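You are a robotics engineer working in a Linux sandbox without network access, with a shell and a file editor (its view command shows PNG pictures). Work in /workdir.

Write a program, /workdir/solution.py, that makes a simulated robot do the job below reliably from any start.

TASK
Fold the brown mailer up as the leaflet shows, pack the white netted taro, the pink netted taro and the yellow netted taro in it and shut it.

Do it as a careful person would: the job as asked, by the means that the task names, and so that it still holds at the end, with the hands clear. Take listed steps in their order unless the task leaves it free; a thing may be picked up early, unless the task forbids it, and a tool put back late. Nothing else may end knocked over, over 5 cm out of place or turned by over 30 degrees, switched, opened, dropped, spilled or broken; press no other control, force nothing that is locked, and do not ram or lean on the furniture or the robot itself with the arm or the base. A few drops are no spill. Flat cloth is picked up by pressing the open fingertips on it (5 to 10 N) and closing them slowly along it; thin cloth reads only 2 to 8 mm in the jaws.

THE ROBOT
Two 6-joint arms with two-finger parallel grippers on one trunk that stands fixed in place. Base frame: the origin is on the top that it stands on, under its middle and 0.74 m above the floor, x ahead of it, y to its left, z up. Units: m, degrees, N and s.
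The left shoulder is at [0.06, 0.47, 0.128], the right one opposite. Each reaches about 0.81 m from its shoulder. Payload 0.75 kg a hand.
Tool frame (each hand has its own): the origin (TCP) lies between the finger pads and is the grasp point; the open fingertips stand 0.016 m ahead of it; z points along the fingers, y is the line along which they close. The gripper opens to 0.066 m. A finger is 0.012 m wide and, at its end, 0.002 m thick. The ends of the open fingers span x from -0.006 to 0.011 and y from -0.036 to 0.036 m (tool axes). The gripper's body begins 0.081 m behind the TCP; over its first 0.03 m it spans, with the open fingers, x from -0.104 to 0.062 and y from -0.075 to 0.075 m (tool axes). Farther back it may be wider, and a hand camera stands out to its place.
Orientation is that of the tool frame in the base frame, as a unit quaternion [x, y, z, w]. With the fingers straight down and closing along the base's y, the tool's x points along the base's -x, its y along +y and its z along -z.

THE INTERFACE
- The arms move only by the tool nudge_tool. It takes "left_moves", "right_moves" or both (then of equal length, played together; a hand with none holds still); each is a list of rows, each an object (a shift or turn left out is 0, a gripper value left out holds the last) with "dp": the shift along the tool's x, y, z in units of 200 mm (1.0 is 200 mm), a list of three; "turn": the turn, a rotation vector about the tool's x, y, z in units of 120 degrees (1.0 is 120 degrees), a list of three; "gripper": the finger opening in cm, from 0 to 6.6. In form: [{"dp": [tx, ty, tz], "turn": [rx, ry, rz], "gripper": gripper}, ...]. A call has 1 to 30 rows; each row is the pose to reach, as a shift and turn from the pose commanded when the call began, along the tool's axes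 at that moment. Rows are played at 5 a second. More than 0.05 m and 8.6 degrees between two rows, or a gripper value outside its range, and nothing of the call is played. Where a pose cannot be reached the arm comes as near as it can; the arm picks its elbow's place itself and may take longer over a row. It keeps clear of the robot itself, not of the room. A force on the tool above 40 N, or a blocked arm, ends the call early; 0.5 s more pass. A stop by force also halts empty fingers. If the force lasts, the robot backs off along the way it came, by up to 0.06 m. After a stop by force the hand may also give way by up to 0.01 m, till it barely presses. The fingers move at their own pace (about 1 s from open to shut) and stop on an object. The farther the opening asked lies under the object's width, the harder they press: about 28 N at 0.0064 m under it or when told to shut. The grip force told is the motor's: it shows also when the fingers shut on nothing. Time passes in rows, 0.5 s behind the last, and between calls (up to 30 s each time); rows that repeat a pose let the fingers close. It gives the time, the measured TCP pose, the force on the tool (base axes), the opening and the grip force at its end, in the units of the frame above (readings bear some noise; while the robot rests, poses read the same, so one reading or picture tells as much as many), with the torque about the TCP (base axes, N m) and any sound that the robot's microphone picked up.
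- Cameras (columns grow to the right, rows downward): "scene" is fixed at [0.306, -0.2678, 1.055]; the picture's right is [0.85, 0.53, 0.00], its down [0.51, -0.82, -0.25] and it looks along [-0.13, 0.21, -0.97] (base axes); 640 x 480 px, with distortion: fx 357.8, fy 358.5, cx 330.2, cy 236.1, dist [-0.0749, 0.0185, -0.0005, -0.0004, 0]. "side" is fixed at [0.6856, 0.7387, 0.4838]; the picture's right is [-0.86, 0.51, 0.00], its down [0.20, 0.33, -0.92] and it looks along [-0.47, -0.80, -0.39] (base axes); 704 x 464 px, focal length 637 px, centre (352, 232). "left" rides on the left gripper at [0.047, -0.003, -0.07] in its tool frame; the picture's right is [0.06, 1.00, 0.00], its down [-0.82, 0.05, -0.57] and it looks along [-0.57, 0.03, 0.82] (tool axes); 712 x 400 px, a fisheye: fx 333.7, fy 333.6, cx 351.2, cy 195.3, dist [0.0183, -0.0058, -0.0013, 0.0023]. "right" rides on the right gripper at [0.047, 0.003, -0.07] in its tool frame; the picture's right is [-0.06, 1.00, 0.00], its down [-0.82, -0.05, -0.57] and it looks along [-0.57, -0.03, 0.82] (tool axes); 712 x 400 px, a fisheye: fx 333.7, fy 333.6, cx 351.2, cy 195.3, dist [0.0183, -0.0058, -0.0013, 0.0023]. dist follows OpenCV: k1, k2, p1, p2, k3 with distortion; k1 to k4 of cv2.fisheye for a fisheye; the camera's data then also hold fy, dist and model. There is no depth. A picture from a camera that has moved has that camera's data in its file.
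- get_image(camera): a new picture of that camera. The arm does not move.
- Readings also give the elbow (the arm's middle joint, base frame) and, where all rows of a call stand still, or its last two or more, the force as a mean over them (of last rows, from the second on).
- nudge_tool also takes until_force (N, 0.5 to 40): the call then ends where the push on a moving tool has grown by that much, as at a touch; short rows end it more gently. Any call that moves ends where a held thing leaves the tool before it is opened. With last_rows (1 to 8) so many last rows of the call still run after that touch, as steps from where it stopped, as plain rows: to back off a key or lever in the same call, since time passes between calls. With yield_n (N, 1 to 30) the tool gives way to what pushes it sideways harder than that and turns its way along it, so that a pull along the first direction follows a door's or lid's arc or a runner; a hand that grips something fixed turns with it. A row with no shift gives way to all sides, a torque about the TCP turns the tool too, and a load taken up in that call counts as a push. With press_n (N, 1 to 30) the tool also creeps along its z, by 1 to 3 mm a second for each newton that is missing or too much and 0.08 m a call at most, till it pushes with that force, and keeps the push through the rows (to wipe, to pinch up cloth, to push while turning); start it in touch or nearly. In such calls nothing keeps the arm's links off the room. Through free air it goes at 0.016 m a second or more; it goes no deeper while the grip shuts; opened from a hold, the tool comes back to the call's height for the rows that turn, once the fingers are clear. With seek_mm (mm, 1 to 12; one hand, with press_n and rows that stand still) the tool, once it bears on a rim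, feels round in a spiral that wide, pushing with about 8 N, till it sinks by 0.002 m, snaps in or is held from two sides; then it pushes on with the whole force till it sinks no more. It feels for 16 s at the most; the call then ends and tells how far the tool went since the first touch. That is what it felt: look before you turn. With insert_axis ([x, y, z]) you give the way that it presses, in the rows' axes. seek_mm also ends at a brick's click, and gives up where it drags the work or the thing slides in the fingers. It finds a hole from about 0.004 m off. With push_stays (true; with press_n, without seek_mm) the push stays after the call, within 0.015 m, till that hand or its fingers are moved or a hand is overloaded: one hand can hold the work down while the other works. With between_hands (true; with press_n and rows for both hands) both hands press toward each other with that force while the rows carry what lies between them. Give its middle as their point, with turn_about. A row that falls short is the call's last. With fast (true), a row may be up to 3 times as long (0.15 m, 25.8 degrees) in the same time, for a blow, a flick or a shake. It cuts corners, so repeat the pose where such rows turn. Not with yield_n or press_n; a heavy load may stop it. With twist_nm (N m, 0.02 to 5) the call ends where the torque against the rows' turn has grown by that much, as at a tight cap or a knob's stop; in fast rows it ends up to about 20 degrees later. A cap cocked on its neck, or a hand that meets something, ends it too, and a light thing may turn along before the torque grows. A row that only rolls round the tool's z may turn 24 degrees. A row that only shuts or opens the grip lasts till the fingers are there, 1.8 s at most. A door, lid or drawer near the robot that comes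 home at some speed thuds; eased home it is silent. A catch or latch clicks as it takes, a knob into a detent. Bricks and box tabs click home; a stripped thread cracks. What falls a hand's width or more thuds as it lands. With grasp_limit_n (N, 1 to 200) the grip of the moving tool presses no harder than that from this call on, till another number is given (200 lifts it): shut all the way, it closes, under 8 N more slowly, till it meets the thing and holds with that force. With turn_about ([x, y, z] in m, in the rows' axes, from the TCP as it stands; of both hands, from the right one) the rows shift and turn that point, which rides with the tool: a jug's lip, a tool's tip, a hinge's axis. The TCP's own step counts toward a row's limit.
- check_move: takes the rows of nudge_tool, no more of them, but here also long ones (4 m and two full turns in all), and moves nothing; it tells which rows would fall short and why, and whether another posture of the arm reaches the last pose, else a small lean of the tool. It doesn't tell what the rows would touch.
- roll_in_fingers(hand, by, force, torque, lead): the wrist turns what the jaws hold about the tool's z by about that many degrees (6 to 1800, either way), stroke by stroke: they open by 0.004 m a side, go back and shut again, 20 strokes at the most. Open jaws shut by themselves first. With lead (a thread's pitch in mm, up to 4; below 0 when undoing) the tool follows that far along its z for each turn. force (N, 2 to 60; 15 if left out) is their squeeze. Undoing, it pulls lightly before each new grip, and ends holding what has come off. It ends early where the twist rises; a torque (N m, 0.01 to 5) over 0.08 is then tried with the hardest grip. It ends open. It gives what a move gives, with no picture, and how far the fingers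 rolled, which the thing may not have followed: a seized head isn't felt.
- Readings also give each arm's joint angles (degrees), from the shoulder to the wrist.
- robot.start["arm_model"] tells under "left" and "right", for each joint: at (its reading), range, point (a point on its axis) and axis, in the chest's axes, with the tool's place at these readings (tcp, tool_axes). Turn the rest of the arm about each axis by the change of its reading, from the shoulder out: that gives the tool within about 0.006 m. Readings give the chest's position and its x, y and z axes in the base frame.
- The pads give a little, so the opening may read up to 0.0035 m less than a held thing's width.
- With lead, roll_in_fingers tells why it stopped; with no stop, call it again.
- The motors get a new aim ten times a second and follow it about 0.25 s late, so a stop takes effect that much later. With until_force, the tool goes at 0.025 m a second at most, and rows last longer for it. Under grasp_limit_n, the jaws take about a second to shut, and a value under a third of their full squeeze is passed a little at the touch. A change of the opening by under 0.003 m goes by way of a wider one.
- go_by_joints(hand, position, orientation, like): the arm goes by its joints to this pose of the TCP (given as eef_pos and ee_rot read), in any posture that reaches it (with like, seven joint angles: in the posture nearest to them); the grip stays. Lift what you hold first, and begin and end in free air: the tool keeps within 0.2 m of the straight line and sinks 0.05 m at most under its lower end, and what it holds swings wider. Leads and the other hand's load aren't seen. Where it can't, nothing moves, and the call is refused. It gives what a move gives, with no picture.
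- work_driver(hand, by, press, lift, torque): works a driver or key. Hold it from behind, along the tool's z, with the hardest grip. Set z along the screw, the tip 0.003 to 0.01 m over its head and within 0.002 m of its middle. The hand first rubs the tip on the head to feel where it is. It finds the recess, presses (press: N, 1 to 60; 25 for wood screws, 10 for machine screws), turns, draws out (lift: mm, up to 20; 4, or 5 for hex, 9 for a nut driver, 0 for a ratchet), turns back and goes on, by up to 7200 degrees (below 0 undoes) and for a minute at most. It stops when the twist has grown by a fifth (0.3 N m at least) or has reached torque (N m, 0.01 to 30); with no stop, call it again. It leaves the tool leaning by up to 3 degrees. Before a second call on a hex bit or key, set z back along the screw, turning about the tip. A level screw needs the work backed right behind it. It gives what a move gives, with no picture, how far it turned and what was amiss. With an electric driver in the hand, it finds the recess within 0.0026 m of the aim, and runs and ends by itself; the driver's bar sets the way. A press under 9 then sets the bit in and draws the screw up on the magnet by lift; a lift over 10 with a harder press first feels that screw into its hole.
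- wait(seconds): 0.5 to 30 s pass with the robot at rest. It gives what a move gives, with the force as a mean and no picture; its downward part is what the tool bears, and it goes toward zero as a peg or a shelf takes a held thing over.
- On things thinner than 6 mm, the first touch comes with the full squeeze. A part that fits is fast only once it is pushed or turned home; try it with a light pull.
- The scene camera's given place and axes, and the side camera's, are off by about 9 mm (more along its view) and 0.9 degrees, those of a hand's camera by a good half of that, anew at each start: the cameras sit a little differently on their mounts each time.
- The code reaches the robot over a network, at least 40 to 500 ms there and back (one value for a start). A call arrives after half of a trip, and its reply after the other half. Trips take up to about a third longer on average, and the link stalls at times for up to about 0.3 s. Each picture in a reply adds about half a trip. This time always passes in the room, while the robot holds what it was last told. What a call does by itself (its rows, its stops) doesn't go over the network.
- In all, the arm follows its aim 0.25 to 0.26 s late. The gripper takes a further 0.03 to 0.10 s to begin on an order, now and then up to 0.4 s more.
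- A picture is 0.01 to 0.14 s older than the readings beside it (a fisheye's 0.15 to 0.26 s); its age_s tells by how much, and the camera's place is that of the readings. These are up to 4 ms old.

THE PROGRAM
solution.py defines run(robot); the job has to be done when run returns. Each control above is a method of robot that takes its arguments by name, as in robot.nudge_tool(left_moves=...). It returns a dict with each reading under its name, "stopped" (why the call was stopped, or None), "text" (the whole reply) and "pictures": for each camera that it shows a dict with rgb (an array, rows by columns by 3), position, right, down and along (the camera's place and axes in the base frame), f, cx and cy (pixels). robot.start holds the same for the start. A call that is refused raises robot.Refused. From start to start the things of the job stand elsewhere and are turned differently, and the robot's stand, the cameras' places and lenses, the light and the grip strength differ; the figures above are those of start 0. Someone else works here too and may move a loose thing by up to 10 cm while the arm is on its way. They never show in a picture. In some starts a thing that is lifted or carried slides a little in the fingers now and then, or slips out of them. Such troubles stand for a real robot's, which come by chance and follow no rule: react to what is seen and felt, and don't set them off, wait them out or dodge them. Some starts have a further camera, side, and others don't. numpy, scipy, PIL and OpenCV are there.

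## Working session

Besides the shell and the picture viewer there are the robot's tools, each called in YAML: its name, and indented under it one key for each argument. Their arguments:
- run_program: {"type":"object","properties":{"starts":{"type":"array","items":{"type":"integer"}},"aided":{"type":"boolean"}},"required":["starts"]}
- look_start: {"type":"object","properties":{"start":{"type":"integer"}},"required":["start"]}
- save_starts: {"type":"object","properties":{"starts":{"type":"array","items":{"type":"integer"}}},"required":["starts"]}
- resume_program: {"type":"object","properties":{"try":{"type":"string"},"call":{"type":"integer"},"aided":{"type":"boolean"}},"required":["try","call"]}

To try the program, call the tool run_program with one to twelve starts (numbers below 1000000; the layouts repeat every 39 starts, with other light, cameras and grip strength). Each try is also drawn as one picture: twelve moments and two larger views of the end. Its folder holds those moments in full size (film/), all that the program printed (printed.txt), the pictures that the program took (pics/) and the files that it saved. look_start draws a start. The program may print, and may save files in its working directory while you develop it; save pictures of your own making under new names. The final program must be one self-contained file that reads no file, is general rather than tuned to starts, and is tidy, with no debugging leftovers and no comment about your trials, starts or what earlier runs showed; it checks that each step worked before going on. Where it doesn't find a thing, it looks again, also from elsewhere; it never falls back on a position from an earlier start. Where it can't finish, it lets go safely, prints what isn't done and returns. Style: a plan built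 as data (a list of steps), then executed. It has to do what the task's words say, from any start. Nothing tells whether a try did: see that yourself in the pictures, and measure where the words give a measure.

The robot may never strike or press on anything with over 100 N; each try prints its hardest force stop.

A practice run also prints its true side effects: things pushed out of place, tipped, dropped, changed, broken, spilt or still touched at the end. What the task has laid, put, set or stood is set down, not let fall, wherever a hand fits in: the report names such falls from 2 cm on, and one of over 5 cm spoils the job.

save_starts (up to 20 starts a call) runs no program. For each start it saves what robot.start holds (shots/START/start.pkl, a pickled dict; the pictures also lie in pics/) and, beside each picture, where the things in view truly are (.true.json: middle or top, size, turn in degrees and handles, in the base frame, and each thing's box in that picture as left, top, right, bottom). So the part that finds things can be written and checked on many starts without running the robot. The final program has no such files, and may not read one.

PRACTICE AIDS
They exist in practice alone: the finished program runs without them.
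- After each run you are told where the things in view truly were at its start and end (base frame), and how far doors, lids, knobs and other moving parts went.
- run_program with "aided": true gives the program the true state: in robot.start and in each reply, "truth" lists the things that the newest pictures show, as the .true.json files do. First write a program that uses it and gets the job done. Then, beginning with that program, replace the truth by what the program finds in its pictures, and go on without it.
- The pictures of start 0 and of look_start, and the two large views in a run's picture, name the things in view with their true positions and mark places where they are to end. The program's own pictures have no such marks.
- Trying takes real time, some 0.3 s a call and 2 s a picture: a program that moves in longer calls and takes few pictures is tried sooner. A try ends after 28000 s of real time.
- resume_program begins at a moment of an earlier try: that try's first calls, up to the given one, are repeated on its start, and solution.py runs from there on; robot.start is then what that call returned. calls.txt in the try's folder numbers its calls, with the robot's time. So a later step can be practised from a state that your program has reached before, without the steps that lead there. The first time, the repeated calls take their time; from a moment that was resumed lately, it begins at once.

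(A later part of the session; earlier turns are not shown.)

```bash
cd /workdir && cat model.py see.py
```

```text
# ---------------------------------------------------------------- the mailer
# Its frame has u toward the left arm, v toward the lid and z up. Panels are laid out on the flat blank.

def both(half):
    return half + [(-u, v) for u, v in half[::-1]]


def sided(name, parent, hinge, outline):
    """A panel and its mirror image."""
    return {(name, s): (parent if isinstance(parent, str) else (parent[0], s), (hinge * s, 0, 1.5), (0, -s, 0),
                        [(u * s, v) for u, v in outline][::s]) for s in (1, -1)}


EAR = [(95, 59), (143, 59), (147.8, 64.5), (147.8, 101.2), (123, 115.4), (95, 117.3)]
PANELS = {      # name: parent, a point of the crease, its axis, outline (anticlockwise)
    'floor': (None, None, None, both([(98.3, -56.5), (98.3, 56.5)])),
    'front': ('floor', (0, -56.5, 1.5), (-1, 0, 0), both([(3.5, -109), (8.5, -114), (10, -119), (95, -119), (95, -56.5)])),
    'back': ('floor', (0, 56.5, 1.5), (1, 0, 0), both([(95, 56.5), (95, 119.7)])),
    'lid': ('back', (0, 119.7, 1.5), (1, 0, 0), both([(87, 119.7), (87, 230)])),
    'tuck': ('lid', (0, 230, 1.5), (1, 0, 0), both([(82.4, 230), (82.4, 267), (79.4, 277), (72, 284.1), (62, 287)])),
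    **sided('front ear', 'front', 95, [(u, -v) for u, v in EAR[::-1]]),
    **sided('back ear', 'back', 95, EAR),
    **sided('wing', 'lid', 87, [(87, 122), (100, 125.5), (111.8, 132.3), (121.7, 141.3), (131.5, 153.4), (141.5, 168.7),
                                (141.5, 204), (89, 223), (87, 223)]),
    **sided('outer', 'floor', 98.3, [(98.3, -57.6), (161.2, -57.6), (161.2, 57.6), (98.3, 57.6)]),
    **sided('top', ('outer',), 161.2, [(161.2, -53.7), (168.2, -53.4), (168.2, 53.4), (161.2, 53.7)]),
    **sided('inner', ('top',), 168.2, [(168.2, -53.4), (229.6, -50.3), (229.6, -39.5), (232.1, -38), (232.1, -19.5),
                                       (229.6, -18.5), (229.6, 18.5), (232.1, 19.5), (232.1, 38), (229.6, 39.5),
                                       (229.6, 50.3), (168.2, 53.4)]),
}


def panel_poses(fold):
    """For the angles of the creases, what takes each panel from the flat blank to its place."""
    out = {}
    for name, (parent, point, axis, _) in PANELS.items():
        out[name] = out[parent] @ about(point, axis, fold.get(name, 0)) if parent else np.eye(4)
    return out


# ---------------------------------------------------------------- pictures

def camera_pose(picture):
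    R = np.array([picture['right'], picture['down'], picture['along']]).T
    return pose(Rotation.from_matrix(R).as_matrix(), np.array(picture['position']) * 1e3)


def sample(image, px, outside=0, order=1):
    return ndimage.map_coordinates(image, [px[..., 1], px[..., 0]], order=order, cval=outside)


class View:
    """A picture, the pose T of its camera and how far that may be off (mm, degrees).
    Its brown is zero for all that is grey; dark marks the arms; card is 1 on card, -1 off it and 0 where dark."""

    def __init__(self, picture, T, doubt=(0.7, 0.15)):
        self.lens, self.T, self.doubt = picture, T, doubt
        self.rgb = cv2.GaussianBlur(picture['rgb'].astype(np.float32), (0, 0), 0.7) + 1
        red, green, blue = self.rgb.transpose(2, 0, 1)
        grey = (np.abs(red / blue - 1.05) < 0.3) & (green < 1.15 * red) & (green > np.percentile(green, 55)) & (red < 250)
        white = np.median(self.rgb[grey], 0) if grey.sum() > 500 else np.full(3, 150, np.float32)
        self.rgb /= white
        self.brown = self.rgb[..., 0] - self.rgb[..., 2]
        dark = (self.rgb.max(2) < 0.55) & (np.ptp(self.rgb, axis=2) < 0.07)
        self.dark = cv2.morphologyEx(dark.astype(np.uint8), cv2.MORPH_OPEN, np.ones((5, 5), np.uint8))
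        self.card = (np.clip((self.brown / self.rgb[..., 0] - 0.22) / 0.06, -1, 1) * (1 - self.dark)).astype(np.float32)

    def project(self, points):
        x, y, z = np.moveaxis(apply(inv(self.T), points), -1, 0)
        k = self.lens.get('dist', [0] * 5)
        if self.lens.get('model') == 'fisheye':
            r = np.hypot(x, y) + 1e-9
            t = np.arctan2(r, z)
            t2 = np.minimum(t * t, 1.7)
            scale = t * (1 + t2 * (k[0] + t2 * (k[1] + t2 * (k[2] + t2 * k[3])))) / r
            a, b = x * scale, y * scale
        else:
            a, b = x / np.maximum(z, 1), y / np.maximum(z, 1)
            r2 = np.minimum(a * a + b * b, 2)
            scale = 1 + r2 * (k[0] + r2 * (k[1] + r2 * k[4]))
            a, b = (a * scale + 2 * k[2] * a * b + k[3] * (r2 + 2 * a * a),
                    b * scale + 2 * k[3] * a * b + k[2] * (r2 + 2 * b * b))
        return np.stack([self.lens['cx'] + self.lens['f'] * a,
                         self.lens['cy'] + self.lens.get('fy', self.lens['f']) * b], -1)

    def from_above(self, image, xs, ys, z=0, outside=0):
        """An image of this view, resampled on a level grid (rows along x)."""
        x, y = np.meshgrid(xs, ys, indexing='ij')
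        return sample(image, self.project(np.stack([x, y, np.full(x.shape, z)], -1)), outside)

    def edges(self, px, normal, reach, image=None):
        """How far along the normals the card ends, in pixels, and where such an end is seen."""
        image = self.brown if image is None else image
        k = np.arange(-reach - 3, reach + 3.1, 0.5)
        lines = px[:, None] + k[:, None] * normal[:, None]
        v, rows_ = sample(image, lines, np.nan), np.arange(len(px))
        drop = np.nan_to_num(v[:, 4:-8] - v[:, 8:-4])
        before, peak, after = drop[:, :-2], drop[:, 1:-1], drop[:, 2:]
        ends = (v[:, 13:-1] < 0.5 * v[:, 1:-13]) & (peak > 0.06) & (peak >= before) & (peak >= after)
        where = k[7:-7] + 0.25 * (before - after) / np.minimum(before - 2 * peak + after, -1e-6) * ends
        j = np.argmax(peak * ends * np.exp(-0.5 * (where / reach) ** 2), 1)
        return where[rows_, j], ends[rows_, j]


def outline_samples(step=5):
    owner, points, tangents = [], [], []
    for i, (_, _, _, outline) in enumerate(PANELS.values()):
        for a, b in zip(np.array(outline, float), np.roll(outline, -1, 0)):
            n = int(np.ceil(np.linalg.norm(b - a) / step))
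            owner += [i] * n
            points += [(*(a + (b - a) * k / n), 0) for k in range(n)]
            tangents += [(*(b - a) / n, 0)] * n
    return np.array(owner), np.array(points), np.array(tangents)


OWNER, POINTS, TANGENTS = outline_samples()


def carried_by(crease):
    """Which of the outline samples turn with a crease."""
    def hangs(name):
        return name is not None and (name == crease or hangs(PANELS[name][0]))
    return np.array([hangs(name) for name in PANELS])[OWNER]


def placed(box, fold):
    """The poses that carry the outline samples, and the samples' places on the card's two faces."""
    M = box @ np.array(list(panel_poses(fold).values()))[OWNER]
    return M, np.array([np.einsum('nij,nj->ni', M[:, :3, :3], POINTS + (0, 0, z)) + M[:, :3, 3] for z in (0, 3)])


def covered(view, faces):
    """The mailer's mask in a view, and the pixels of its outline samples."""
    mask, corners = np.zeros(view.brown.shape, np.uint8), view.project(faces)
    for face in np.round(corners.clip(-3000, 3000) * 16).astype(np.int32):
        for i in range(len(PANELS)):
            cv2.fillPoly(mask, [face[OWNER == i]], 1, shift=4)
    return mask, corners


def search(views, box, fold, creases):
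    """Roughly, the place and the angles of the named creases at which the mailer covers most card and least else.
    What the views do not tell stays as it is expected."""
    weights = [(np.linalg.norm((view.T - box)[:3, 3]) / view.lens['f']) ** 1.5 for view in views]
    expected = np.r_[0, 0, 0, [fold.get(name, 0) for name in creases]]
    choices = [((0, 1), np.mgrid[-180:181:36, -180:181:36].reshape(2, -1).T), (0, range(-150, 151, 6)), (1, range(-150, 151, 6)),
               (2, range(-45, 46, 3)), *((3 + i, range(-20, 121, 7)) for i in range(len(creases)))]

    def unpack(x):
        return box @ flat(*x[:3]), {**fold, **dict(zip(creases, x[3:]))}

    def merit(x):
        faces = placed(*unpack(x))[1]
        return (sum(w * view.card[covered(view, faces)[0] > 0].sum() for w, view in zip(weights, views))
                - 30 * np.sqrt(np.abs(x - expected)).sum())
    x, best = expected.astype(float), merit(expected)
    for _ in range(6):
        before = best
        for i, values in choices:
            for value in (*values, expected[[i]][0]):
                trial = x.copy()
                trial[[i]] = value
                best, x = max((best, x), (merit(trial), trial), key=lambda b: b[0])
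        if best < before + 50:
            break
    return unpack(x)


def silhouette(view, box, fold):
    """The mailer's mask in a view, and samples of its rim: their numbers, places, pixels and outward normals."""
    M, faces = placed(box, fold)
    mask, corners = covered(view, faces)
    half = np.einsum('nij,nj->ni', M[:, :3, :3], TANGENTS) / 2
    px = view.project(faces + half)
    along = px[1] - corners[1]
    length = np.linalg.norm(along, axis=1) + 1e-9
    number = np.tile(np.arange(len(OWNER)), 2)
    normal = np.concatenate([along[:, ::-1] * (s, -s) / length[:, None] for s in (1, -1)])
    face = ((px[1] - px[0])[number] * normal).sum(1) > 0
    px, place = px[face.astype(int), number], (faces + half)[face.astype(int), number]
    rim = (length[number] > 0.25) & (sample(mask, px + 1.7 * normal, 1, 0) == 0) & (sample(mask, px + 4 * normal, 1, 0) == 0)
    rim &= sample(view.dark, px - 3 * normal, 1, 0) == 0
    return mask, number[rim], place[rim], px[rim], normal[rim]


def fit(views, box, fold, slack, reaches=(16, 10, 6, 4, 3)):
    """Lays the mailer's silhouette on the views; slack tells how far 'place', 'yaw' and creases may be off. Returns
    box, fold, the share of the rim that was seen where it belongs, and the covariance of box, creases and cameras."""
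    fold, creases = dict(fold), [name for name in slack if name in PANELS]
    carried = [carried_by(name) for name in creases]
    spread = np.r_[[slack.get('place', 1e-3)] * 2, slack.get('yaw', 1e-3), [slack[name] for name in creases],
                   np.repeat([view.doubt for view in views], 3)]
    total, degree = np.zeros(len(spread)), np.pi / 180
    for reach in np.repeat(reaches, 2):
        poses, J, miss, found = panel_poses(fold), [], [], []
        for k, view in enumerate(views):
            _, number, place, px, normal = silhouette(view, box, fold)
            pull = np.stack([((view.project(place + 0.1 * e) - px) * normal).sum(1) / 0.1 for e in np.eye(3)], 1)
            rows_ = np.zeros((len(px), len(spread)))
            rows_[:, :2], rows_[:, 2] = pull[:, :2], np.cross(place - box[:3, 3], pull)[:, 2] * degree
            for i, name in enumerate(creases):
                T, (_, point, axis, _) = box @ poses[name], PANELS[name]
                rows_[:, 3 + i] = np.cross(place - apply(T, point), pull) @ T[:3, :3] @ axis * degree * carried[i][number]
            first = 3 + len(creases) + 6 * k
            rows_[:, first:first + 6] = -np.c_[pull, np.cross(place - view.T[:3, 3], pull) * degree]
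            offset, seen = view.edges(px, normal, reach)
            J, miss, found = J + [rows_], miss + [offset], found + [seen]
        J, miss, found = np.concatenate(J), np.concatenate(miss), np.concatenate(found)
        scale, step = max(0.7, reach / 4), np.zeros(len(spread))
        for _ in range(4):
            weight = 0.4 * found / (scale**2 + (miss - J @ step) ** 2)
            covariance = np.linalg.inv(J.T @ (J * weight[:, None]) + np.diag(spread**-2.))
            step = covariance @ (J.T @ (weight * miss) - total / spread**2)
        total += step
        box = twisted(np.r_[step[:2], 0, 0, 0, step[2]], box[:3, 3]) @ box
        for name, change in zip(creases, step[3:]):
            fold[name] = fold.get(name, 0) + change
        for view, change in zip(views, step[3 + len(creases):].reshape(-1, 6)):
            view.T = twisted(change, view.T[:3, 3]) @ view.T
    share = (found & (np.abs(miss - J @ step) < 1.5)).sum() / max(len(miss), 80)
    return box, fold, share, covariance


def ear_angle(view, box, fold, ear):
    """An ear stands before other card, so it is found by the contrast at its edges."""
    down, right = np.gradient(np.log(view.rgb[..., 0]))
    free = carried_by(ear) & (np.abs(POINTS[:, 0]) > 100)

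    def contrast(angle):
        M, faces = placed(box, {**fold, ear: angle})
        px = view.project(faces[:, free])
        along = view.project(faces[:, free] + np.einsum('nij,nj->ni', M[free, :3, :3], TANGENTS[free])) - px
        a, b = np.moveaxis(along, -1, 0) / np.linalg.norm(along, axis=-1)
        x, y = sample(right, px), sample(down, px)
        return (np.abs(x * b - y * a) - np.abs(x * a + y * b)).max(0).clip(0, 0.04).mean()
    return max(range(-25, 110, 2), key=contrast)


def find_blank(view):
    """The rough pose of the flat blank, by matching its shape at all turns."""
    xs, ys = np.arange(-300, 800, 6.), np.arange(-660, 660, 6.)
    card = (view.from_above(view.brown, xs, ys) > 0.2) * 2. - 1
    card[view.from_above(view.dark, xs, ys) > 0] = 0
    best = (-np.inf, None)
    for yaw in range(0, 360, 4):
        shape = np.zeros((111, 111), np.float32)
        for _, _, _, outline in PANELS.values():
            cells = np.array(outline) @ rz(np.radians(yaw))[:2, :2].T / 6 + 55
            cv2.fillPoly(shape, [np.round(cells[:, ::-1]).astype(np.int32)], 1)
        _, score, _, (j, i) = cv2.minMaxLoc(cv2.matchTemplate(card.astype(np.float32), shape, cv2.TM_CCORR))
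        best = max(best, (score / shape.sum(), flat(xs[i + 55], ys[j + 55], yaw)), key=lambda b: b[0])
    return best


def hand_camera(hand, read, picture, error):
    """The true pose of a hand's camera."""
    mounted = inv(forward(hand, read)) @ camera_pose(picture)
    return corrected(hand, read, error) @ twisted(error[12:], mounted[:3, 3]) @ mounted


def calibrate(shots, blank):
    """From (hand, joints, picture) of the flat blank: the errors of both arms, the blank's pose, and for each arm
    how many of its pictures agree with these."""
    spread = np.r_[np.tile([0.7, 0.5, 0.5, 2.5, 2.5, 2.5, 6, 6, 3, 0.2, 0.3, 0.2, 5, 5, 5, 0.4, 0.4, 0.4], 2), 10, 10, 1.5]
    x, equations, misses = np.zeros(len(spread)), {}, {}

    def unpack(x):
        return dict(zip(HANDS, (x[:18], x[18:36]))), twisted(np.r_[x[36:38], 0, 0, 0, x[38]], blank[:3, 3]) @ blank

    def miss(x, shot, measured):
        errors, B = unpack(x)
        T, M = hand_camera(*shot, errors[shot[0]]), B @ measured
        return np.r_[(M - T)[:3, 3], np.degrees(rotvec(M[:3, :3] @ T[:3, :3].T))]
    for reaches in ((40, 28, 18, 10, 6, 4, 3), (14, 8, 4, 3)):
        for k, shot in enumerate(shots):
            errors, B = unpack(x)
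            view = View(shot[2], hand_camera(*shot, errors[shot[0]]), (15, 3))
            _, _, share, covariance = fit([view], B, {}, {}, reaches)
            if share < 0.6:
                continue
            whiten = np.linalg.inv(np.linalg.cholesky(covariance[3:, 3:] + np.diag([0.6] * 3 + [0.15] * 3) ** 2))
            r, *nudged = [whiten @ miss(x + 1e-3 * e, shot, inv(B) @ view.T) for e in [0, *np.eye(len(x))]]
            J = (nudged - r).T / 1e-3
            equations[k], misses[k] = (J, J @ x - r), 0
            for _ in range(5):
                A, b = (np.concatenate([e[i] / np.hypot(1, misses[j] / 5) for j, e in equations.items()]) for i in (0, 1))
                x = np.linalg.solve(A.T @ A + np.diag(spread**-2.), A.T @ b)
                misses = {j: np.linalg.norm(e[0] @ x - e[1]) for j, e in equations.items()}
    return *unpack(x), {h: sum(m < 7 for k, m in misses.items() if shots[k][0] == h) for h in HANDS}


def table_edge(view):
    """The x at which the light table ends."""
    xs = np.arange(200, 560.)
    light = view.from_above(view.rgb.min(2), xs, np.arange(-420, 421, 10.)) > 0.55
    light = ndimage.binary_opening(light, np.ones((25, 1), bool))
    return np.median([xs[column].max() for column in light.T if column.any()])


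def find_taro(view, colour, near=None, within=150):
    """How well a taro of this colour is seen (up to 1) and its pose, on the table or round a point."""
    xs, ys = np.arange(-100, 440, 2.), np.arange(-600, 600, 2.)
    if near is not None:
        xs, ys = (c + np.arange(-within - 44, within + 45, 2.) for c in near[:2])
    red, green, blue = (ndimage.gaussian_filter(view.from_above(view.rgb[..., c], xs, ys, 19), 1.3) + 0.01 for c in range(3))
    a, b = (red - green) / red, (green - blue) / red
    skin = {'pink': a - b > 0.13, 'yellow': (b > 0.28) & (a > 0),
            'white': (a + b > 0.07) & (a + b < 0.26) & (np.abs(a - b) < 0.1)}[colour] & (red > 0.4)
    if colour == 'white':
        skin &= view.from_above((view.lens['rgb'].max(2) > 250) * 1., xs, ys, 19) < 0.9
    x, y = np.meshgrid(*[np.arange(-44, 45, 2.)] * 2, indexing='ij')
    best = (-np.inf, None)
    for yaw in range(-90, 90, 6):
        r = np.hypot((x * cosd(yaw) + y * sind(yaw)) / 31, (y * cosd(yaw) - x * sind(yaw)) / 22)
        inside, ring = np.clip(1.1 - r**2, 0, None), (r > 1.15) & (r < 1.4)
        shape = (inside / inside.sum() - 0.7 * ring / ring.sum()).astype(np.float32)
        _, score, _, (j, i) = cv2.minMaxLoc(cv2.matchTemplate(skin.astype(np.float32), shape, cv2.TM_CCORR))
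        best = max(best, (score, flat(xs[i + 22], ys[j + 22], yaw)), key=lambda b: b[0])
    return best
```

```bash
cd /workdir && sed -n 1,400p steps.py
```

```text
# ---------------------------------------------------------------- the job

COLOURS = ('white', 'pink', 'yellow')
FLIP = np.diag([1., -1, 1, 1])
HOME = fingers((255, 340, 190), 0, 0, -35)
SURVEY = [HOME, fingers((190, 210, 200), 30, 20, 10), fingers((290, 180, 100), -30, -40, -10),
          fingers((280, 0, 100), -30, 0, -50), fingers((250, 110, 140), -20, 20, 20), fingers((160, 30, 220), 120, 40, 60),
          fingers((190, -30, 130), 160, 10, 0), fingers((270, 10, 160), 180, -30, 70), fingers((280, 250, 150), 160, -10, 60)]
LOOKOUTS = [fingers((190, 270, 230), 90, 0, 25), fingers((330, 400, 230), 90, 0, 25), fingers((330, 160, 230), 90, 0, 10)]
BENCH = flat(245, 0, 90)        # where the mailer is folded and packed
LATCHED = {'front ear': 90, 'back ear': 90, 'outer': 90, 'top': 87, 'inner': 93}
ASIDE = [(80, 255), (0, 255), (85, 280), (5, 272), (255, 490), (42, 262)]
LANE = 252      # at this y a hand passes between its own base and the mailer


def for_hand(hand, T):
    """A pose on the robot's left, for either hand."""
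    return T if hand == 'left' else FLIP @ T @ FLIP


def wall_turn(sign, angle):
    """Takes a pose laid out at the upright front (-1) or back (+1) wall to the wall's angle."""
    return about((0, 56.5 * sign, 1.5), (sign, 0, 0), angle - 90)


def flap_point(outer, top, inner, along):
    """(u, z) of a point on the outside of the inner wall, for the angles of the side flap's three creases."""
    point = np.array([98.3, 1.5])
    for length, angle in ((62.9, outer), (7, outer + top), (along, outer + top + inner)):
        point = point + length * np.array([cosd(angle), sind(angle)])
    return point + 1.5 * np.array([sind(angle), -cosd(angle)])


def taro_grip(spot, swing, lean=0):
    """The tool pose round a taro that lies along the v of a frame on the table."""
    return spot @ fingers((0, 0, 17), 0, lean, swing) @ shift(0, 0, 8)


def slide(start, goal, n=4):
    """Poses on the table, evenly from one to another."""
    turn = wrap(yaw_of(goal) - yaw_of(start))
    return [flat(*(start + (goal - start) * k)[:2, 3], yaw_of(start) + turn * k) for k in np.linspace(0, 1, n + 1)]


def apart(a, b):
    return np.linalg.norm((a - b)[:2, 3])


class Job:
    """What is known of the mailer and the taros, and the things that the hands can do with them."""

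    def __init__(self, robot):
        self.robot, self.arms = robot, Arms(robot)
        self.scene = self.edge = self.box = None
        self.fold, self.locked = {name: 0 for name in PANELS if name != 'floor'}, set()
        self.taros, self.missed, self.carried = {}, set(), None
        self.clicked, self.seated, self.lid_pressed = set(), [], False

    # ------------------------------------------------------------ looking

    def picture(self, camera):
        self.arms.wait(0.5)
        return self.arms.call('get_image', camera=camera)['pictures'][camera]

    def view(self, camera):
        picture = self.picture(camera)
        if camera == 'scene':
            return View(picture, self.scene, (0.3, 0.04))
        return View(picture, hand_camera(camera, self.arms[camera].read, picture, self.arms[camera].error))

    def blank_in_scene(self):
        picture = self.picture('scene')
        view = View(picture, camera_pose(picture))
        blank, _, share, _ = fit([view], find_blank(view)[1], {}, {'place': 20, 'yaw': 5}, (6, 4, 3))
        if share < 0.3:
            raise Failed('the flat mailer is not to be seen')
        return picture, blank

    def survey(self):
        """Finds the flat blank, and measures the errors of arms and cameras on it."""
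        self.jump_home()
        _, before = self.blank_in_scene()
        shots = []
        for hand in HANDS:
            for T in SURVEY:
                self.arms.jump(hand, self.arms[hand].solve(for_hand(hand, T)))
                picture = self.picture(hand)
                shots.append((hand, self.arms[hand].read, picture))
            self.jump_home()
        picture, after = self.blank_in_scene()
        errors, blank, agreeing = calibrate(shots, after)
        if apart(before, after) > 3 or min(agreeing.values()) < 6:
            raise Failed('the pictures of the flat mailer do not agree')
        for hand in HANDS:
            self.arms[hand].error = errors[hand]
        view = View(picture, camera_pose(picture), (8, 0.9))
        fit([view], blank, {}, {}, (14, 10, 6, 4, 3))
        self.scene, self.edge, self.box = view.T, table_edge(view), blank
        self.jump_home()

    def look(self, *creases, hands=HANDS):
        """Finds the mailer's place and the angles of its creases anew; those named may be anywhere."""
        views = {camera: self.view(camera) for camera in ('scene', *hands)}
        ears = [name for name in creases if 'ear' in name[0]]
        box, fold = search(list(views.values()), self.box, self.fold, [name for name in creases if name not in ears])
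        slack = {'place': 8, 'yaw': 3, **{name: 10 if name in creases else 2 for name in fold if name not in self.locked}}
        box, fold, share, _ = fit(list(views.values()), box, fold, slack, (8, 5, 3))
        if share < 0.4:
            raise Failed('the mailer does not look as it should')
        for ear in ears:
            if fold['outer', ear[1]] < 15:
                fold[ear] = ear_angle(views['left' if ear[1] > 0 else 'right'], box, fold, ear)
        for side in (1, -1):
            if ('outer', side) in creases and fold['outer', side] > 78:
                fold.update({(name, side): angle for name, angle in LATCHED.items()})
                self.locked |= {(name, side) for name in LATCHED}
        self.box, self.fold = box, fold
        self.notice_taros(views['scene'])

    def notice_taros(self, view):
        """Takes note of waiting taros that are plainly seen to lie elsewhere by now."""
        for colour, taro in self.taros.items():
            if not self.carried and not self.is_packed(colour):
                score, seen = find_taro(view, colour, taro[:2, 3], 130)
                if score > 0.8 and apart(seen, taro) > 25:
                    self.taros[colour] = seen

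    def look_from_elsewhere(self):
        for hand in HANDS:
            self.arms.enter(hand, [for_hand(hand, shift(70, 20, 40) @ HOME)])
        try:
            self.look(*(name for name in self.fold if name not in self.locked))
        finally:
            self.park(*HANDS)

    def find(self, colour):
        """Where a taro lies: by the scene camera, else where it was last seen, else by the hands' cameras."""
        score, taro = find_taro(self.view('scene'), colour)
        if colour in self.missed:
            score = min(score, 0.55)
        elif colour in self.taros and score < 0.75:
            return self.taros[colour]
        for T in LOOKOUTS:
            for hand in HANDS:
                if score < 0.7:
                    place = for_hand(hand, T)
                    self.arms.enter(hand, [place])
                    score, taro = max((score, taro), find_taro(self.view(hand), colour, place[:2, 3], 260), key=lambda b: b[0])
                    self.park(hand)
        if score < 0.5:
            raise Failed(f'the {colour} taro is not to be seen')
        self.missed.discard(colour)
        self.taros[colour] = taro
        return taro

    # ------------------------------------------------------------ plain moves

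    def at(self, hand, T):
        """A tool pose laid out for the left hand at the mailer, for this hand in the base frame."""
        return self.box @ mirrored(T, SIDE[hand])

    def jump_home(self, *hands):
        for hand in hands or sorted(HANDS, key=lambda h: -SIDE[h] * self.arms[h].true()[1, 3]):
            self.arms.jump(hand, self.arms[hand].solve(for_hand(hand, HOME)))

    def park(self, *hands):
        for hand in hands:
            self.arms.enter(hand, [for_hand(hand, HOME)])
            self.arms.go({hand: [(None, OPEN)]})
            self.jump_home(hand)

    def pinch(self, hand, T):
        self.arms.go({hand: [T]})
        self.arms.settle(hand)
        self.arms.go({hand: [(None, 8)]})
        self.grip_card(hand)

    def grip_card(self, hand):
        self.arms.go({hand: [(None, 0)]})
        if not 0.8 < self.arms.opening(hand) < 5:
            raise Failed(f'the {hand} hand did not get hold of the card')

    def let_go(self, hand, back=70, opening=40):
        self.arms.move({hand: [(None, opening)]})
        self.arms.go({hand: [self.arms[hand].aim @ shift(0, 0, -back)]})
        self.park(hand)

    def overfold(self, hand, grip, start, stages, seconds=15):
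        """Takes a pinched wall well past upright, lets its crease set, and stands it up again."""
        arms = self.arms
        arms.go({hand: [grip(a) for a in span(start, 135)]})
        arms[hand].pressing = True
        for angle in stages:
            arms.go({hand: [grip(angle)]}, turn=2)
        arms.wait(seconds)
        self.trace('over', hand)
        arms.go({hand: [grip(a) for a in span(stages[-1], 135)]})
        arms[hand].pressing = False
        arms.go({hand: [grip(a) for a in span(135, 88)]})

    def front_grip(self, hand, angle=88, u=40, swing=-35, height=42):
        return self.at(hand, wall_turn(-1, angle) @ fingers((u, -56.5, height), -90, 0, swing))

    def hold_front(self, hand, *further, **how):
        grip = self.front_grip(hand, self.fold['front'], **how)
        self.arms.enter(hand, [grip @ shift(0, 0, -90), grip, *further])
        self.arms.go({hand: [(grip @ shift(0, 0, -50), 40)]})
        self.pinch(hand, grip)

    def hold_lid(self, hand, to):
        def grip(angle):
            return self.at(hand, wall_turn(1, angle) @ fingers((35, 56.5, 160), -90, 0, -12))
        _, v, z = apply(panel_poses(self.fold)['lid'], (0, 215, 1.5))
        lean = np.degrees(np.arctan2(z - 1.5, v - 56.5))
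        self.arms.enter(hand, [grip(lean) @ shift(0, 0, -95), grip(lean), grip(to)])
        self.pinch(hand, grip(lean))
        self.arms.go({hand: [grip(a) for a in span(lean, to)]}, turn=3)
        self.fold['back'] += to - lean
        self.look(hands=[OTHER[hand]])

    def lies_at(self, place, within=12, turn=5):
        return apart(self.box, place) < within and abs(wrap(yaw_of(self.box) - yaw_of(place))) < turn

    def centre(self):
        """Slides the mailer back to its place by its front wall, if it has strayed."""
        if not self.lies_at(BENCH):
            self.hold_front('right', swing=-8, height=44)
            grip = inv(self.box) @ self.arms['right'].aim
            self.arms.go({'right': [B @ grip for B in slide(self.box, BENCH)]}, step=10, turn=3)
            self.box = BENCH
            self.let_go('right')
            self.look()

    def recover(self):
        """After a failure: puts back what is carried, opens the hands and takes them away."""
        arms = self.arms
        if self.carried:
            arms.wait(2)
        for hand in sorted(HANDS, key=lambda h: arms[h].true()[2, 3]):
            arms[hand].pressing = False
            if self.carried and self.carried[0] == hand and arms.opening(hand) > 25:
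                self.put_back(*self.carried)
            if apart(arms[hand].aim, for_hand(hand, HOME)) > 5:
                arms.move({hand: [(None, min(OPEN, arms.opening(hand) + 14))]}, grasp_limit_n=200)
                clear = arms[hand].aim @ shift(0, 0, -60)
                for T in (clear, shift(0, 0, max(0, 150 - clear[2, 3])) @ clear):
                    if arms.allows(hand, [T]):
                        arms.move({hand: [T]}, step=15)
                try:
                    self.park(hand)
                except Failed:
                    self.jump_home(hand)
        if self.carried:
            self.missed.add(self.carried[2])
        self.carried = None

    # ------------------------------------------------------------ the taros

    def overhang(self):
        """The place of the blank at which its front wall stands out over the table's edge."""
        return flat(min(self.edge - 52, 334), 0, 90)

    def overhangs(self):
        u, v, _ = apply(inv(self.overhang()), self.box[:3, 3])
        return abs(u) < 20 and abs(v) < 9 and self.lies_at(self.overhang(), 25, 4)

    def in_the_way(self, taro):
        swept = np.concatenate([apply(B, POINTS) for B in slide(self.box, self.overhang(), 8)])
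        x, y = taro[:2, 3]
        return abs(y) < np.interp(x, (100, 130, 190, 210), (235, 320, 320, 470)) or np.hypot(*(swept[:, :2] - (x, y)).T).min() < 48

    def grip_for(self, hand, taro):
        """A grip across a taro, and its swing. Near the arm's base it has to be askew by some degrees."""
        away = (taro - shift(*shoulder(hand)))[:3, 3] * (1, 1, 0)
        away /= np.linalg.norm(away)
        axis = wrap(yaw_of(taro), 180)
        sign = np.sign(wrap(np.degrees(np.arctan2(away[1], away[0])) - axis))
        for askew in range(0, 91, 15):
            for swing, lean in ((22, 0), (22, 12), (36, 0), (36, 14)):
                grip = taro_grip(flat(*taro[:2, 3], axis + 90 + sign * askew), swing, lean * SIDE[hand])
                if self.arms.allows(hand, [shift(0, 0, 110) @ grip, shift(*-6 * away) @ grip]):
                    return grip, askew
        raise Failed('a taro is out of reach')

    def pick(self, hand, colour):
        """Comes down on a taro, looking at it on the way, and shuts the fingers on it."""
        arms, height = self.arms, 110
        for _ in range(6):
            taro = self.taros[colour]
            grip, askew = self.grip_for(hand, taro)
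            arms.enter(hand, [shift(0, 0, height) @ grip, grip])
            score, seen = find_taro(self.view(hand), colour, taro[:2, 3])
            self.note(colour, score, seen)
            if score < 0.5:
                self.missed.add(colour)
                raise Failed(f'the {colour} taro is not where it was')
            self.taros[colour] = seen
            if height < 110 and apart(seen, taro) < 6 and abs(wrap(yaw_of(seen) - yaw_of(taro), 180)) < 20:
                break
            height = 55 if apart(seen, taro) < 30 else 110
        else:
            raise Failed(f'the {colour} taro does not keep still')
        arms.go({hand: [grip]}, step=10)
        arms.settle(hand)
        arms.go({hand: [(None, 0)]}, grasp_limit_n=15)
        arms.wait(1.5)
        self.trace(f'gripped {askew}', hand)
        if not 25 < arms.opening(hand) < 64.5:
            raise Failed(f'the fingers missed the {colour} taro')
        self.carried = hand, grip, colour
        return grip, askew

    def carry(self, hand, colour, grip, goal):
        """From a grip on the table to above another, round the arm's base and as low as the other taros allow."""
        way, away = [grip], (grip - shift(*shoulder(hand)))[:2, 3]
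        if np.linalg.norm(away) < 200:
            way.append(shift(*away * 30 / np.linalg.norm(away), 0) @ grip)
        lane = [x for x in (way[-1][0, 3], goal[0, 3]) if x < 150]
        if len(lane) == 1:
            lane.insert(int(way[-1][0, 3] < 150), 230)
        way += [taro_grip(flat(x, LANE * SIDE[hand], 90), 22) for x in lane] + [goal]
        passed = [T for a, b in zip(way, way[1:]) for T in slide(a, b, 20)]
        crossed = any(apart(T, taro) < 70 for T in passed for c, taro in self.taros.items() if c != colour)
        self.arms.go({hand: [shift(0, 0, 45 if crossed else 15) @ T for T in way] + [shift(0, 0, 15) @ goal]}, step=20, carrying=True)

    def put_back(self, hand, grip, colour):
        here = self.arms[hand].aim
        if abs(here[1, 3]) < 200 and here[0, 3] > 150:
            beside = taro_grip(flat(260, LANE * SIDE[hand], 90), 25)
            self.arms.go({hand: [shift(0, 0, 110 - T[2, 3]) @ T for T in (here, beside)]}, step=15)
            here = beside
        self.carry(hand, colour, shift(0, 0, grip[2, 3] - here[2, 3]) @ here, grip)
        self.arms.go({hand: [grip]}, step=4)

    def set_down(self, hand, colour, goal):
        arms = self.arms
        arms.go({hand: [shift(0, 0, 8) @ goal]}, step=12, carrying=True)
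        arms.settle(hand)
        arms.go({hand: [goal]}, step=4)
        self.trace('down', hand)
        self.carried = None
        arms.go({hand: [(None, min(OPEN, arms.opening(hand) + 8))]}, grasp_limit_n=200)
        arms.go({hand: [goal @ shift(0, 0, -80)]}, step=15)
        score, self.taros[colour] = find_taro(self.view(hand), colour, goal[:2, 3], 60)
        self.note(colour, score, self.taros[colour])
        if score < 0.45:
            self.missed.add(colour)
            raise Failed(f'the {colour} taro is not where it was set down')

    def is_clear(self, colour):
        return not self.in_the_way(self.taros[colour])

    def is_packed(self, colour):
        u, v = (inv(self.box) @ self.taros[colour])[:2, 3]
        return abs(u) < 80 and abs(v) < 45 and colour not in self.missed

    def move_aside(self, hand, colour, grip):
        spots = [T for T in (flat(x, y * SIDE[hand], 90) for x, y in ASIDE)
                 if all(apart(T, other) > 78 for c, other in self.taros.items() if c != colour)]
        spots = [T for T in spots if self.fold['back'] > 45 or not self.in_the_way(T)]
        if not spots:
            raise Failed(f'there is no room for the {colour} taro')
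        goal = taro_grip(spots[0], 22)
        self.carry(hand, colour, grip, goal)
        self.set_down(hand, colour, goal)
        self.park(hand)

    def put_aside(self, colour):
        hand = 'left' if self.find(colour)[1, 3] > 0 else 'right'
        if not self.is_clear(colour):
            self.move_aside(hand, colour, self.pick(hand, colour)[0])

    def pack(self, colour, u, v):
        """Carries a taro low to the mailer's side, looks at the mailer once more, and lifts the taro in."""
        arms = self.arms
        self.centre()
        hand = 'left' if self.find(colour)[1, 3] > self.box[1, 3] else 'right'
        if self.is_packed(colour):
            return
        grip, askew = self.pick(hand, colour)
        if askew > 15:
            self.move_aside(hand, colour, grip)
            grip, _ = self.pick(hand, colour)
        beside = taro_grip(flat(260, LANE * SIDE[hand], 90), 25)
        self.carry(hand, colour, grip, beside)
        self.look(hands=[OTHER[hand]])
        if not self.lies_at(BENCH, 25, 10):
            raise Failed('the mailer has been moved')
        near = taro_grip(self.box @ shift(150 * SIDE[hand], -15, 0), 25)
        goal = taro_grip(self.box @ shift(u, v, 3), 25, 9 * np.sign(u))
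        arms.go({hand: [shift(0, 0, 15) @ near, shift(0, 0, 84) @ near]}, step=20, carrying=True)
        arms.go({hand: [shift(max(0, v), 0, 81) @ goal]}, step=20, carrying=True)
        self.set_down(hand, colour, goal)
        arms.go({hand: [shift(0, 0, 105) @ beside]})
        self.park(hand)

    # ------------------------------------------------------------ the front and back walls
```

```bash
cd /workdir && sed -n 401,800p steps.py
```

```text
    def drag(self):
        """Slides the blank under two fingertips."""
        arms = self.arms

        def tip(hand, box, z=None):
            """Without a height, a little below the card; nearer its shoulder the arm is stiffer."""
            T = box @ mirrored(fingers((130, -20, 0), 0, 0, 10), SIDE[hand])
            return shift(0, 0, np.interp(apart(T, shift(*shoulder(hand))), (250, 450), (-0.5, -4)) if z is None else z) @ T
        for hand in HANDS:
            arms.enter(hand, [tip(hand, self.box, 120), tip(hand, self.box)])
        arms.go({h: [(tip(h, self.box, 14), 8)] for h in HANDS})
        arms.settle(*HANDS)
        for hand in HANDS:
            arms[hand].pressing = True
        arms.go({h: [tip(h, self.box)] for h in HANDS}, step=5)
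        arms.go({h: [tip(h, B) for B in slide(self.box, self.overhang())] for h in HANDS}, step=10, turn=3)
        self.box = self.overhang()
        self.trace('dragged', *HANDS)
        arms.go({h: [shift(*(arms[h].aim - arms[h].true())[:2, 3], 0) @ arms[h].aim] for h in HANDS}, step=4)
        for hand in HANDS:
            arms[hand].pressing = False
        arms.go({h: [shift(0, 0, 15) @ arms[h].true(), tip(h, self.box, 120)] for h in HANDS})
        self.park(*HANDS)

    def raise_front(self, hand='right'):
        """Pinches the front wall from the side, where it stands out over the table's edge, and folds it up."""
        arms = self.arms

        def grip(angle):
            return self.front_grip(hand, angle, 80, -53)
        under = shift(0, 0, -12) @ grip(26)
        way = [shift(0, 0, 100) @ grip(60) @ shift(0, 0, -60), under @ shift(0, 0, -62), under]
        arms.enter(hand, way + [grip(a) for a in span(26, 137, 20)])
        arms.go({hand: [(way[1], 50), under]})
        arms.settle(hand)
        arms.go({hand: [(grip(26), 16)]}, step=3)
        self.grip_card(hand)
        arms.go({hand: [grip(a) for a in span(26, 136)]})
        self.trace('front', hand)
        arms.wait(5)
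        arms.go({hand: [grip(a) for a in span(136, 80)]})
        self.fold['front'] = 78
        self.let_go(hand, 60, 30)

    def upright_grip(self, angle):
        return self.front_grip('right', angle, 40, -8, 44)

    def set_front(self):
        """Overfolds the front wall till it stays upright."""
        near = flat(min(self.box[0, 3], 295), 0, 90)
        self.hold_front('right', *(near @ inv(self.box) @ self.upright_grip(a) for a in (90, 120, 152)), swing=-8, height=44)
        self.box = near
        self.arms.go({'right': [self.upright_grip(self.fold['front'])]}, step=10)
        self.overfold('right', self.upright_grip, self.fold['front'], (140, 145, 149))
        self.fold['front'] = 87
        self.let_go('right')

    def ear_grip(self, wall, ear=None, along=17, low=0):
        """The left hand's grip on the back ear, bent so that the hand stays clear of the table."""
        ear = np.interp(wall, (0, 60, 105, 150), (45, 0, 0, -35)) if ear is None else ear
        return self.at('left', wall_turn(1, wall) @ about((95, 56.5, 0), (0, 0, -1), ear)
                       @ fingers((95 + along, 56.5 - low, 44.5), -90, 0, -62))

    def pinch_flat_ear(self, *further):
        """The right hand tips the mailer, so that a finger of the left gets under the back ear."""
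        arms, grip = self.arms, self.ear_grip
        arms.go({'right': [self.box @ about((-98, 0, 0), (0, -1, 0), 9) @ inv(self.box) @ self.upright_grip(88)]}, turn=2)
        self.trace('tipped', 'right')

        def under(u, z):
            return shift(0, u - 105.6, z - 12) @ grip(0, 45, 15, 33)
        arms.enter('left', [shift(0, 0, 70) @ grip(10, 10) @ shift(0, 0, -70), under(170, 30), under(170, 7), under(136, 7),
                            grip(0), *further])
        arms.go({'left': [under(170, 30), under(165, 10)]})
        arms.settle('left')
        arms.go({'left': [under(128, 10)]}, step=10)
        arms.go({'right': [self.upright_grip(88)]}, turn=2)
        arms.go({'left': [under(120, 16), grip(0, 45, low=33)]}, step=5)
        self.trace('under', *HANDS)
        arms.settle('right')
        arms.go({'left': [(grip(0), 8)]}, step=3)
        arms.settle(*HANDS, within=2)
        self.grip_card('left')

    def raise_back(self):
        """The right hand draws the lid out from under the pole; the left folds the back wall up by its ear."""
        arms, grip, start = self.arms, self.ear_grip, self.fold['back']
        self.hold_front('right', swing=-8, height=44)
        self.box = flat(345, 0, 90)
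        arms.go({'right': [self.upright_grip(88)]}, step=10)
        further = [grip(60)] + [BENCH @ inv(self.box) @ grip(a) for a in span(60, 158, 20)]
        if start < 18:
            self.pinch_flat_ear(*further)
        else:
            ear = grip(start, self.fold['back ear', 1])
            arms.enter('left', [shift(0, 0, 50) @ ear @ shift(0, 0, -70), ear, *further])
            arms.go({'left': [(ear @ shift(0, 0, -55), 30)]})
            self.pinch('left', ear)
        self.trace('pinched', *HANDS)
        arms.go({'left': [grip(a) for a in span(start, 70)]})
        self.box, self.fold['back'] = BENCH, 70
        arms.go({'right': [self.upright_grip(88)], 'left': [grip(70)]}, step=10)
        self.let_go('right', 60)
        self.overfold('left', grip, 70, (142, 149, 156))
        self.fold.update({'back': 85, ('back ear', 1): -10, ('back ear', -1): -15})
        self.let_go('left')

    def set_back(self):
        """Overfolds the back wall once more."""
        self.centre()
        self.hold_lid('right', 85)
        grip = self.ear_grip(85)
        self.arms.enter('left', [grip @ shift(0, 0, -90), grip] + [self.ear_grip(a) for a in span(85, 160, 20)])
        self.pinch('left', grip)
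        self.let_go('right', 95)
        self.overfold('left', self.ear_grip, 85, (142, 150, 159), 25)
        self.let_go('left')

    # ------------------------------------------------------------ the ears and the side walls

    def fold_ear(self, hand, ear):
        """One hand holds the ear's wall; a fingertip of the other sweeps the ear well inward."""
        arms, sign = self.arms, 1 if ear == 'back ear' else -1
        self.centre()
        if sign > 0:
            self.hold_lid(OTHER[hand], 90)
        else:
            self.hold_front(OTHER[hand])

        def tip(angle, gap=3.5, radius=42):
            turn = about((95, 56.5 * sign, 0), (0, 0, -sign), angle)
            return self.at(hand, fingers(apply(turn, (95 + radius, (56.5 + gap) * sign, 27)), -96 - 6 * sign, 0, -55))
        first = tip(-26, 17, 40)
        way = [shift(0, 0, 50) @ first @ shift(0, 0, -85), first @ shift(0, 0, -35), first]
        push = [tip(a) for a in span(-30, 140, 10)]
        arms.enter(hand, way + push)
        arms.go({hand: [(way[1], 0), first]})
        arms.settle(hand)
        arms.go({hand: push}, step=8)
        arms.wait(10)
        self.trace('ear', hand)
        arms.go({hand: [tip(a) for a in span(140, 70, 10)] + [tip(70) @ shift(0, 0, -60)]}, step=12)
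        self.fold[ear, SIDE[hand]] = 80
        self.park(hand)
        self.let_go(OTHER[hand], 95)

    def side_tip(self, hand, point, slope, opening=0, finger=-1):
        """Pose and opening with the inner (-1) or outer (+1) fingertip at a point (u, z)."""
        return self.at(hand, fingers((point[0], -15, point[1]), 0, slope - 90, 10, finger * opening / 2)), opening

    def rolling(self, hand, total):
        """Pose and opening at an upright side flap whose two upper creases are bent by so much in all."""
        top = np.interp(total, (20, 105, 150, 175), (14, 90, 88, 72))
        point = flap_point(90, top, total - top, np.interp(total, (108, 150), (18, 54)))
        slope = np.interp(total, (20, 60, 100, 150), (50, 46, 58, 90))
        return self.side_tip(hand, point, slope, min(OPEN, (np.interp(total, (130, 170), (104, 101.5)) - point[0]) / sind(slope)))

    def roll_side(self, hand):
        """The other hand holds the lid and tips the mailer, so that a finger gets under the side flap; that finger
        lifts the flap and rolls it over the ears, pushing close to the narrow top so that its crease bends first.
        A flap that has sprung back is caught between the open fingers."""
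        arms, holder, side = self.arms, OTHER[hand], SIDE[hand]
        tip, roll = partial(self.side_tip, hand), partial(self.rolling, hand)
        self.centre()
        self.hold_lid(holder, 91)
        if self.fold['top', side] + self.fold['inner', side] < 55:
            way = [tip((255, 90), 40), tip((255, 20), 40), tip((208, 20), 40)]
            rise = [tip(flap_point(a, 10, 10, np.interp(a, (25, 80), (38, 18))), np.interp(a, (20, 60), (40, 50)))
                    for a in span(5, 90, 5)] + [roll(a) for a in span(20, 100, 8)]
            tipped = 9
        else:
            way = [tip((210, 90), 30, OPEN, 1), tip((200, 22), 30, OPEN, 1), tip((150, 22), 30, OPEN, 1)]
            rise = [tip((99.8 + 55 * cosd(a), 1.5 + 55 * sind(a)), np.interp(a, (45, 90), (30, 50)), OPEN, 1) for a in span(30, 90)]
            tipped = 0
        over, down, home = [roll(108)], [roll(a) for a in span(108, 156, 6)], [roll(a) for a in span(156, 180, 8)]
        arms.enter(hand, [T for T, _ in way + rise + over + down + home])
        held = arms[holder].aim
        arms.go({holder: [self.box @ about((-98 * side, 0, 0), (0, -side, 0), tipped) @ inv(self.box) @ held]}, turn=2)
        arms.go({hand: way[:2]})
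        arms.settle(hand)
        arms.go({hand: way[2:]}, step=8)
        self.trace('under', hand)
        arms.go({holder: [held], hand: rise[:1]}, turn=2, step=8)
        arms.go({hand: rise[1:8]}, step=8)
        if tipped:
            expected = self.fold | {('outer', side): 45, ('top', side): 10, ('inner', side): 10}
            _, seen = search([self.view('scene'), self.view(hand)], self.box, expected, [('outer', side)])
            self.trace(f'risen {seen["outer", side]}', hand)
            if seen['outer', side] < 20:
                raise Failed('the finger did not get under the side flap')
        arms.go({hand: rise[8:] + over}, step=8)
        arms.settle(hand, within=2)
        arms.wait(8)
        self.trace('top', hand)
        arms.go({hand: down}, step=8)
        arms.wait(4)
        self.trace('dwelt', hand)
        arms.clicks = 0
        arms.go({hand: home}, step=8)
        self.trace('rolled', hand)
        self.finish_side(hand)

    def lock_side(self, hand):
        """Comes down astride a side wall that stands, but whose tabs have not been heard to click."""
        self.centre()
        self.hold_lid(OTHER[hand], 91)
        astride, _ = self.rolling(hand, 180)
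        self.arms.enter(hand, [shift(0, 0, 110) @ astride, astride])
        self.arms.go({hand: [(shift(0, 0, 70) @ astride, 36)]})
        self.arms.settle(hand)
        self.arms.clicks = 0
        self.arms.go({hand: [astride]}, step=10)
        self.finish_side(hand)

    def finish_side(self, hand):
        arms, side = self.arms, SIDE[hand]
        self.latch(hand)
        clear = shift(0, 0, 110 - arms[hand].aim[2, 3]) @ arms[hand].aim
        arms.go({hand: [clear, shift(0, 70 * side, 10) @ clear]}, step=15)
        self.fold.update({(name, side): angle for name, angle in LATCHED.items()})
        for down in (56, 55, 53):
            self.park(hand)
            self.look(hands=[hand])
            if self.seat(hand, down) and arms.clicks:
                break
        self.seated.append(hand)
        if arms.clicks:
            self.clicked.add(hand)
        self.park(hand)
        self.let_go(OTHER[hand], 95)

    def is_locked(self, hand):
        """A click may go unheard, so a wall that stands after it has been pressed home twice counts as locked too."""
        return self.fold['outer', SIDE[hand]] >= 78 and (hand in self.clicked or self.seated.count(hand) > 1)

    def latch(self, hand):
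        """Squeezes a rolled side wall and strokes it down till its tabs click into the floor."""
        arms, start = self.arms, self.arms[hand].aim
        for squeeze in (8, 8, 12, 8, 12, 8):
            arms.go({hand: [start]}, step=3)
            arms.go({hand: [(None, 0)]}, grasp_limit_n=squeeze)
            self.trace('squeezed', hand)
            if arms.opening(hand) < 6:
                raise Failed('the side flap is not between the fingers')
            arms[hand].pressing = True
            for depth in (3, 6, 9, 12):
                if not arms.clicks and arms.force(hand)[2] < 26:
                    arms.go({hand: [shift(0, 0, -depth) @ start]}, step=1.5)
                    arms.wait(3)
                    self.trace('stroke', hand)
            arms.wait(6)
            arms.go({hand: [shift(0, 0, -2) @ start]}, step=3)
            arms[hand].pressing = False
            if arms.clicks:
                break
            arms.go({hand: [(None, 12)]})
        arms.go({hand: [(None, 30)]}, grasp_limit_n=200)
        self.trace('opened', hand)

    def seat(self, hand, down):
        """Presses a side wall down, so that its tabs go into the slots of the floor. Tells whether the finger bore on it."""
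        arms = self.arms

        def tip(z):
            return self.at(hand, fingers((92.5, -20, z), -25, 0, 0))
        arms.enter(hand, [tip(110), tip(60)])
        arms.go({hand: [(tip(74), 0)]})
        arms.settle(hand)
        arms[hand].pressing = True
        for z in span(67, down, 2.5):
            arms.go({hand: [tip(z)]}, step=2)
        self.trace('seat', hand)
        arms.wait(8)
        bore = arms[hand].true()[2, 3] > arms[hand].aim[2, 3] + 5
        arms.go({hand: [tip(72)]}, step=4)
        arms[hand].pressing = False
        arms.go({hand: [tip(105), shift(20, 90 * SIDE[hand], 0) @ tip(105)]})
        return bore

    # ------------------------------------------------------------ the lid

    def fold_wing(self, hand):
        arms = self.arms
        self.centre()
        self.hold_lid(OTHER[hand], 88)

        def tip(angle, gap=3.5):
            radius = np.interp(angle, (0, 50, 100, 150), (42, 54, 46, 42))
            point = apply(about((87, 56.5, 0), (0, 0, -1), angle), (87 + radius, 56.5 + gap, 130))
            return self.at(hand, fingers(point, 90 - np.interp(angle, (60, 150), (0, 25)), 0, 65))
        first = tip(0, 22)
        push = [tip(a) for a in span(-10, 161, 10)]
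        arms.enter(hand, [first @ shift(0, 0, -60), first] + push)
        arms.go({hand: [(first, 0)]})
        arms.settle(hand)
        arms.go({hand: push[:7]}, step=4)
        arms.go({hand: push[7:]}, step=6)
        arms.wait(12)
        self.trace('wing', hand)
        arms.go({hand: [tip(a) for a in span(161, 80, 10)] + [tip(80) @ shift(0, 0, -60)]}, step=12)
        self.fold['wing', SIDE[hand]] = 89
        self.park(hand)
        self.let_go(OTHER[hand], 95)

    def bend_tuck(self, hand='right'):
        arms = self.arms
        self.centre()

        def grip(angle):
            return self.at(hand, about((0, 56.5, 175), (1, 0, 0), angle) @ fingers((30, 56.5, 190), -90, 0, -30))
        arms.enter(hand, [grip(0) @ shift(0, 0, -70)] + [grip(a) for a in span(-20, 100, 20)])
        arms.go({hand: [(None, 50)]})
        self.pinch(hand, grip(0))
        arms.go({hand: [grip(a) for a in span(0, 100)]})
        arms.wait(5)
        self.trace('tuck', hand)
        arms.go({hand: [grip(a) for a in span(100, 55)]})
        self.fold['tuck'] = 55
        self.let_go(hand)

    def on_lid(self, hand, lid, tilt, opening=OPEN):
        """Pose and opening with the rear fingertip on the lid, for an angle of the lid."""
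        point = apply(panel_poses({'back': 90, 'lid': lid})['lid'], (-35, 119.7 + 80, 0))
        return self.at(hand, fingers(point, -90, tilt, -15, -opening / 2)), opening

    def shut(self, hand='right'):
        """One hand straddles lid and tuck flap and steers the flap in behind the front wall; the other backs the box."""
        arms, holder = self.arms, OTHER[hand]
        start = (self.fold['lid'], self.fold['tuck']) if self.fold['lid'] > 8 else (0, 50)
        if start[0] == 0:
            self.centre()

        def straddle(lid, tuck, gap=0, behind=0):
            P = panel_poses({'back': 90, 'lid': lid, 'tuck': tuck})
            front, rear = apply(P['tuck'], (-35, 230 + 36, -gap)), apply(P['lid'], (-35, 119.7 + 76, -behind))
            line = front - rear
            tilt = np.degrees(np.arctan2(line[2], -line[1]))
            opening = min(OPEN, np.linalg.norm(line))
            return self.at(hand, fingers(front, -90, tilt, -15, opening / 2)), opening
        lower = [a for a in ((10, 65, 0, 22), (20, 75, 0, 15), (30, 82, 0, 7)) if a[0] > start[0] + 4]
        way = [straddle(*a) for a in ((*start, 8, 26), *lower, (40, 88))]
        bend = [straddle(*a) for a in ((42, 100), (44, 110), (46, 116), (54, 116), (61, 115), (66, 113), (71, 111))]
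        down = [self.on_lid(hand, *a) for a in ((74, -30, 45), (77, -18, 50), (82, -2), (87, 6))]
        above = way[0][0] @ shift(0, 0, -50)
        arms.enter(hand, [shift(0, 170 * SIDE[hand], 20) @ above, above] + [T for T, _ in way + bend + down + [self.on_lid(hand, 96, 8)]])
        arms.go({hand: [above, (None, way[0][1]), way[0]]})
        arms.settle(hand)
        arms.go({hand: way[1:]}, step=5, turn=3)
        self.fold.update(lid=37, tuck=84)
        self.trace('over', hand)
        place = self.box
        self.look(hands=[holder])
        if not self.lies_at(place, 10):
            raise Failed('the mailer slides instead of its lid bending')
        self.box = place
        stop = self.at(holder, fingers((42, 61, 40), 115, 0, 50, -2))
        away = [shift(-12, 0, 0) @ stop, shift(-12, 0, 0) @ stop @ shift(0, 0, -150)]
        arms.enter(holder, away[::-1] + [stop])
        arms.go({holder: [(away[0], 0)]})
        arms.go({holder: [stop]}, step=4)
        arms.settle(holder)
        self.trace('backed', holder)
        for stage in bend + down:
            arms.go({hand: [stage]}, step=5, turn=3)
            arms.settle(hand, within=1.5)
            if arms.force(hand)[2] > 18:
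                raise Failed('the lid does not go down')
        self.trace('down', hand)
        self.hold_lid_down(hand)
        arms.go({holder: away})
        self.park(*HANDS)

    def press_lid(self, hand='right'):
        """Presses home a lid whose tuck flap is already inside."""
        touch, _ = self.on_lid(hand, self.fold['lid'] - 4, 6)
        self.arms.enter(hand, [shift(0, 0, 70) @ touch, touch, self.on_lid(hand, 96, 8)[0]])
        self.arms.go({hand: [touch]})
        self.arms.settle(hand)
        self.hold_lid_down(hand)
        self.park(hand)

    def hold_lid_down(self, hand):
        arms = self.arms
        arms[hand].pressing = True
        arms.go({hand: [self.on_lid(hand, 96, 8)]}, step=3)
        arms.wait(15)
        self.trace('pressed', hand)
        self.fold.update(lid=90, tuck=90)
        self.lid_pressed, arms[hand].pressing = True, False
        arms.go({hand: [shift(0, 0, 70) @ arms[hand].aim]}, step=10)
```

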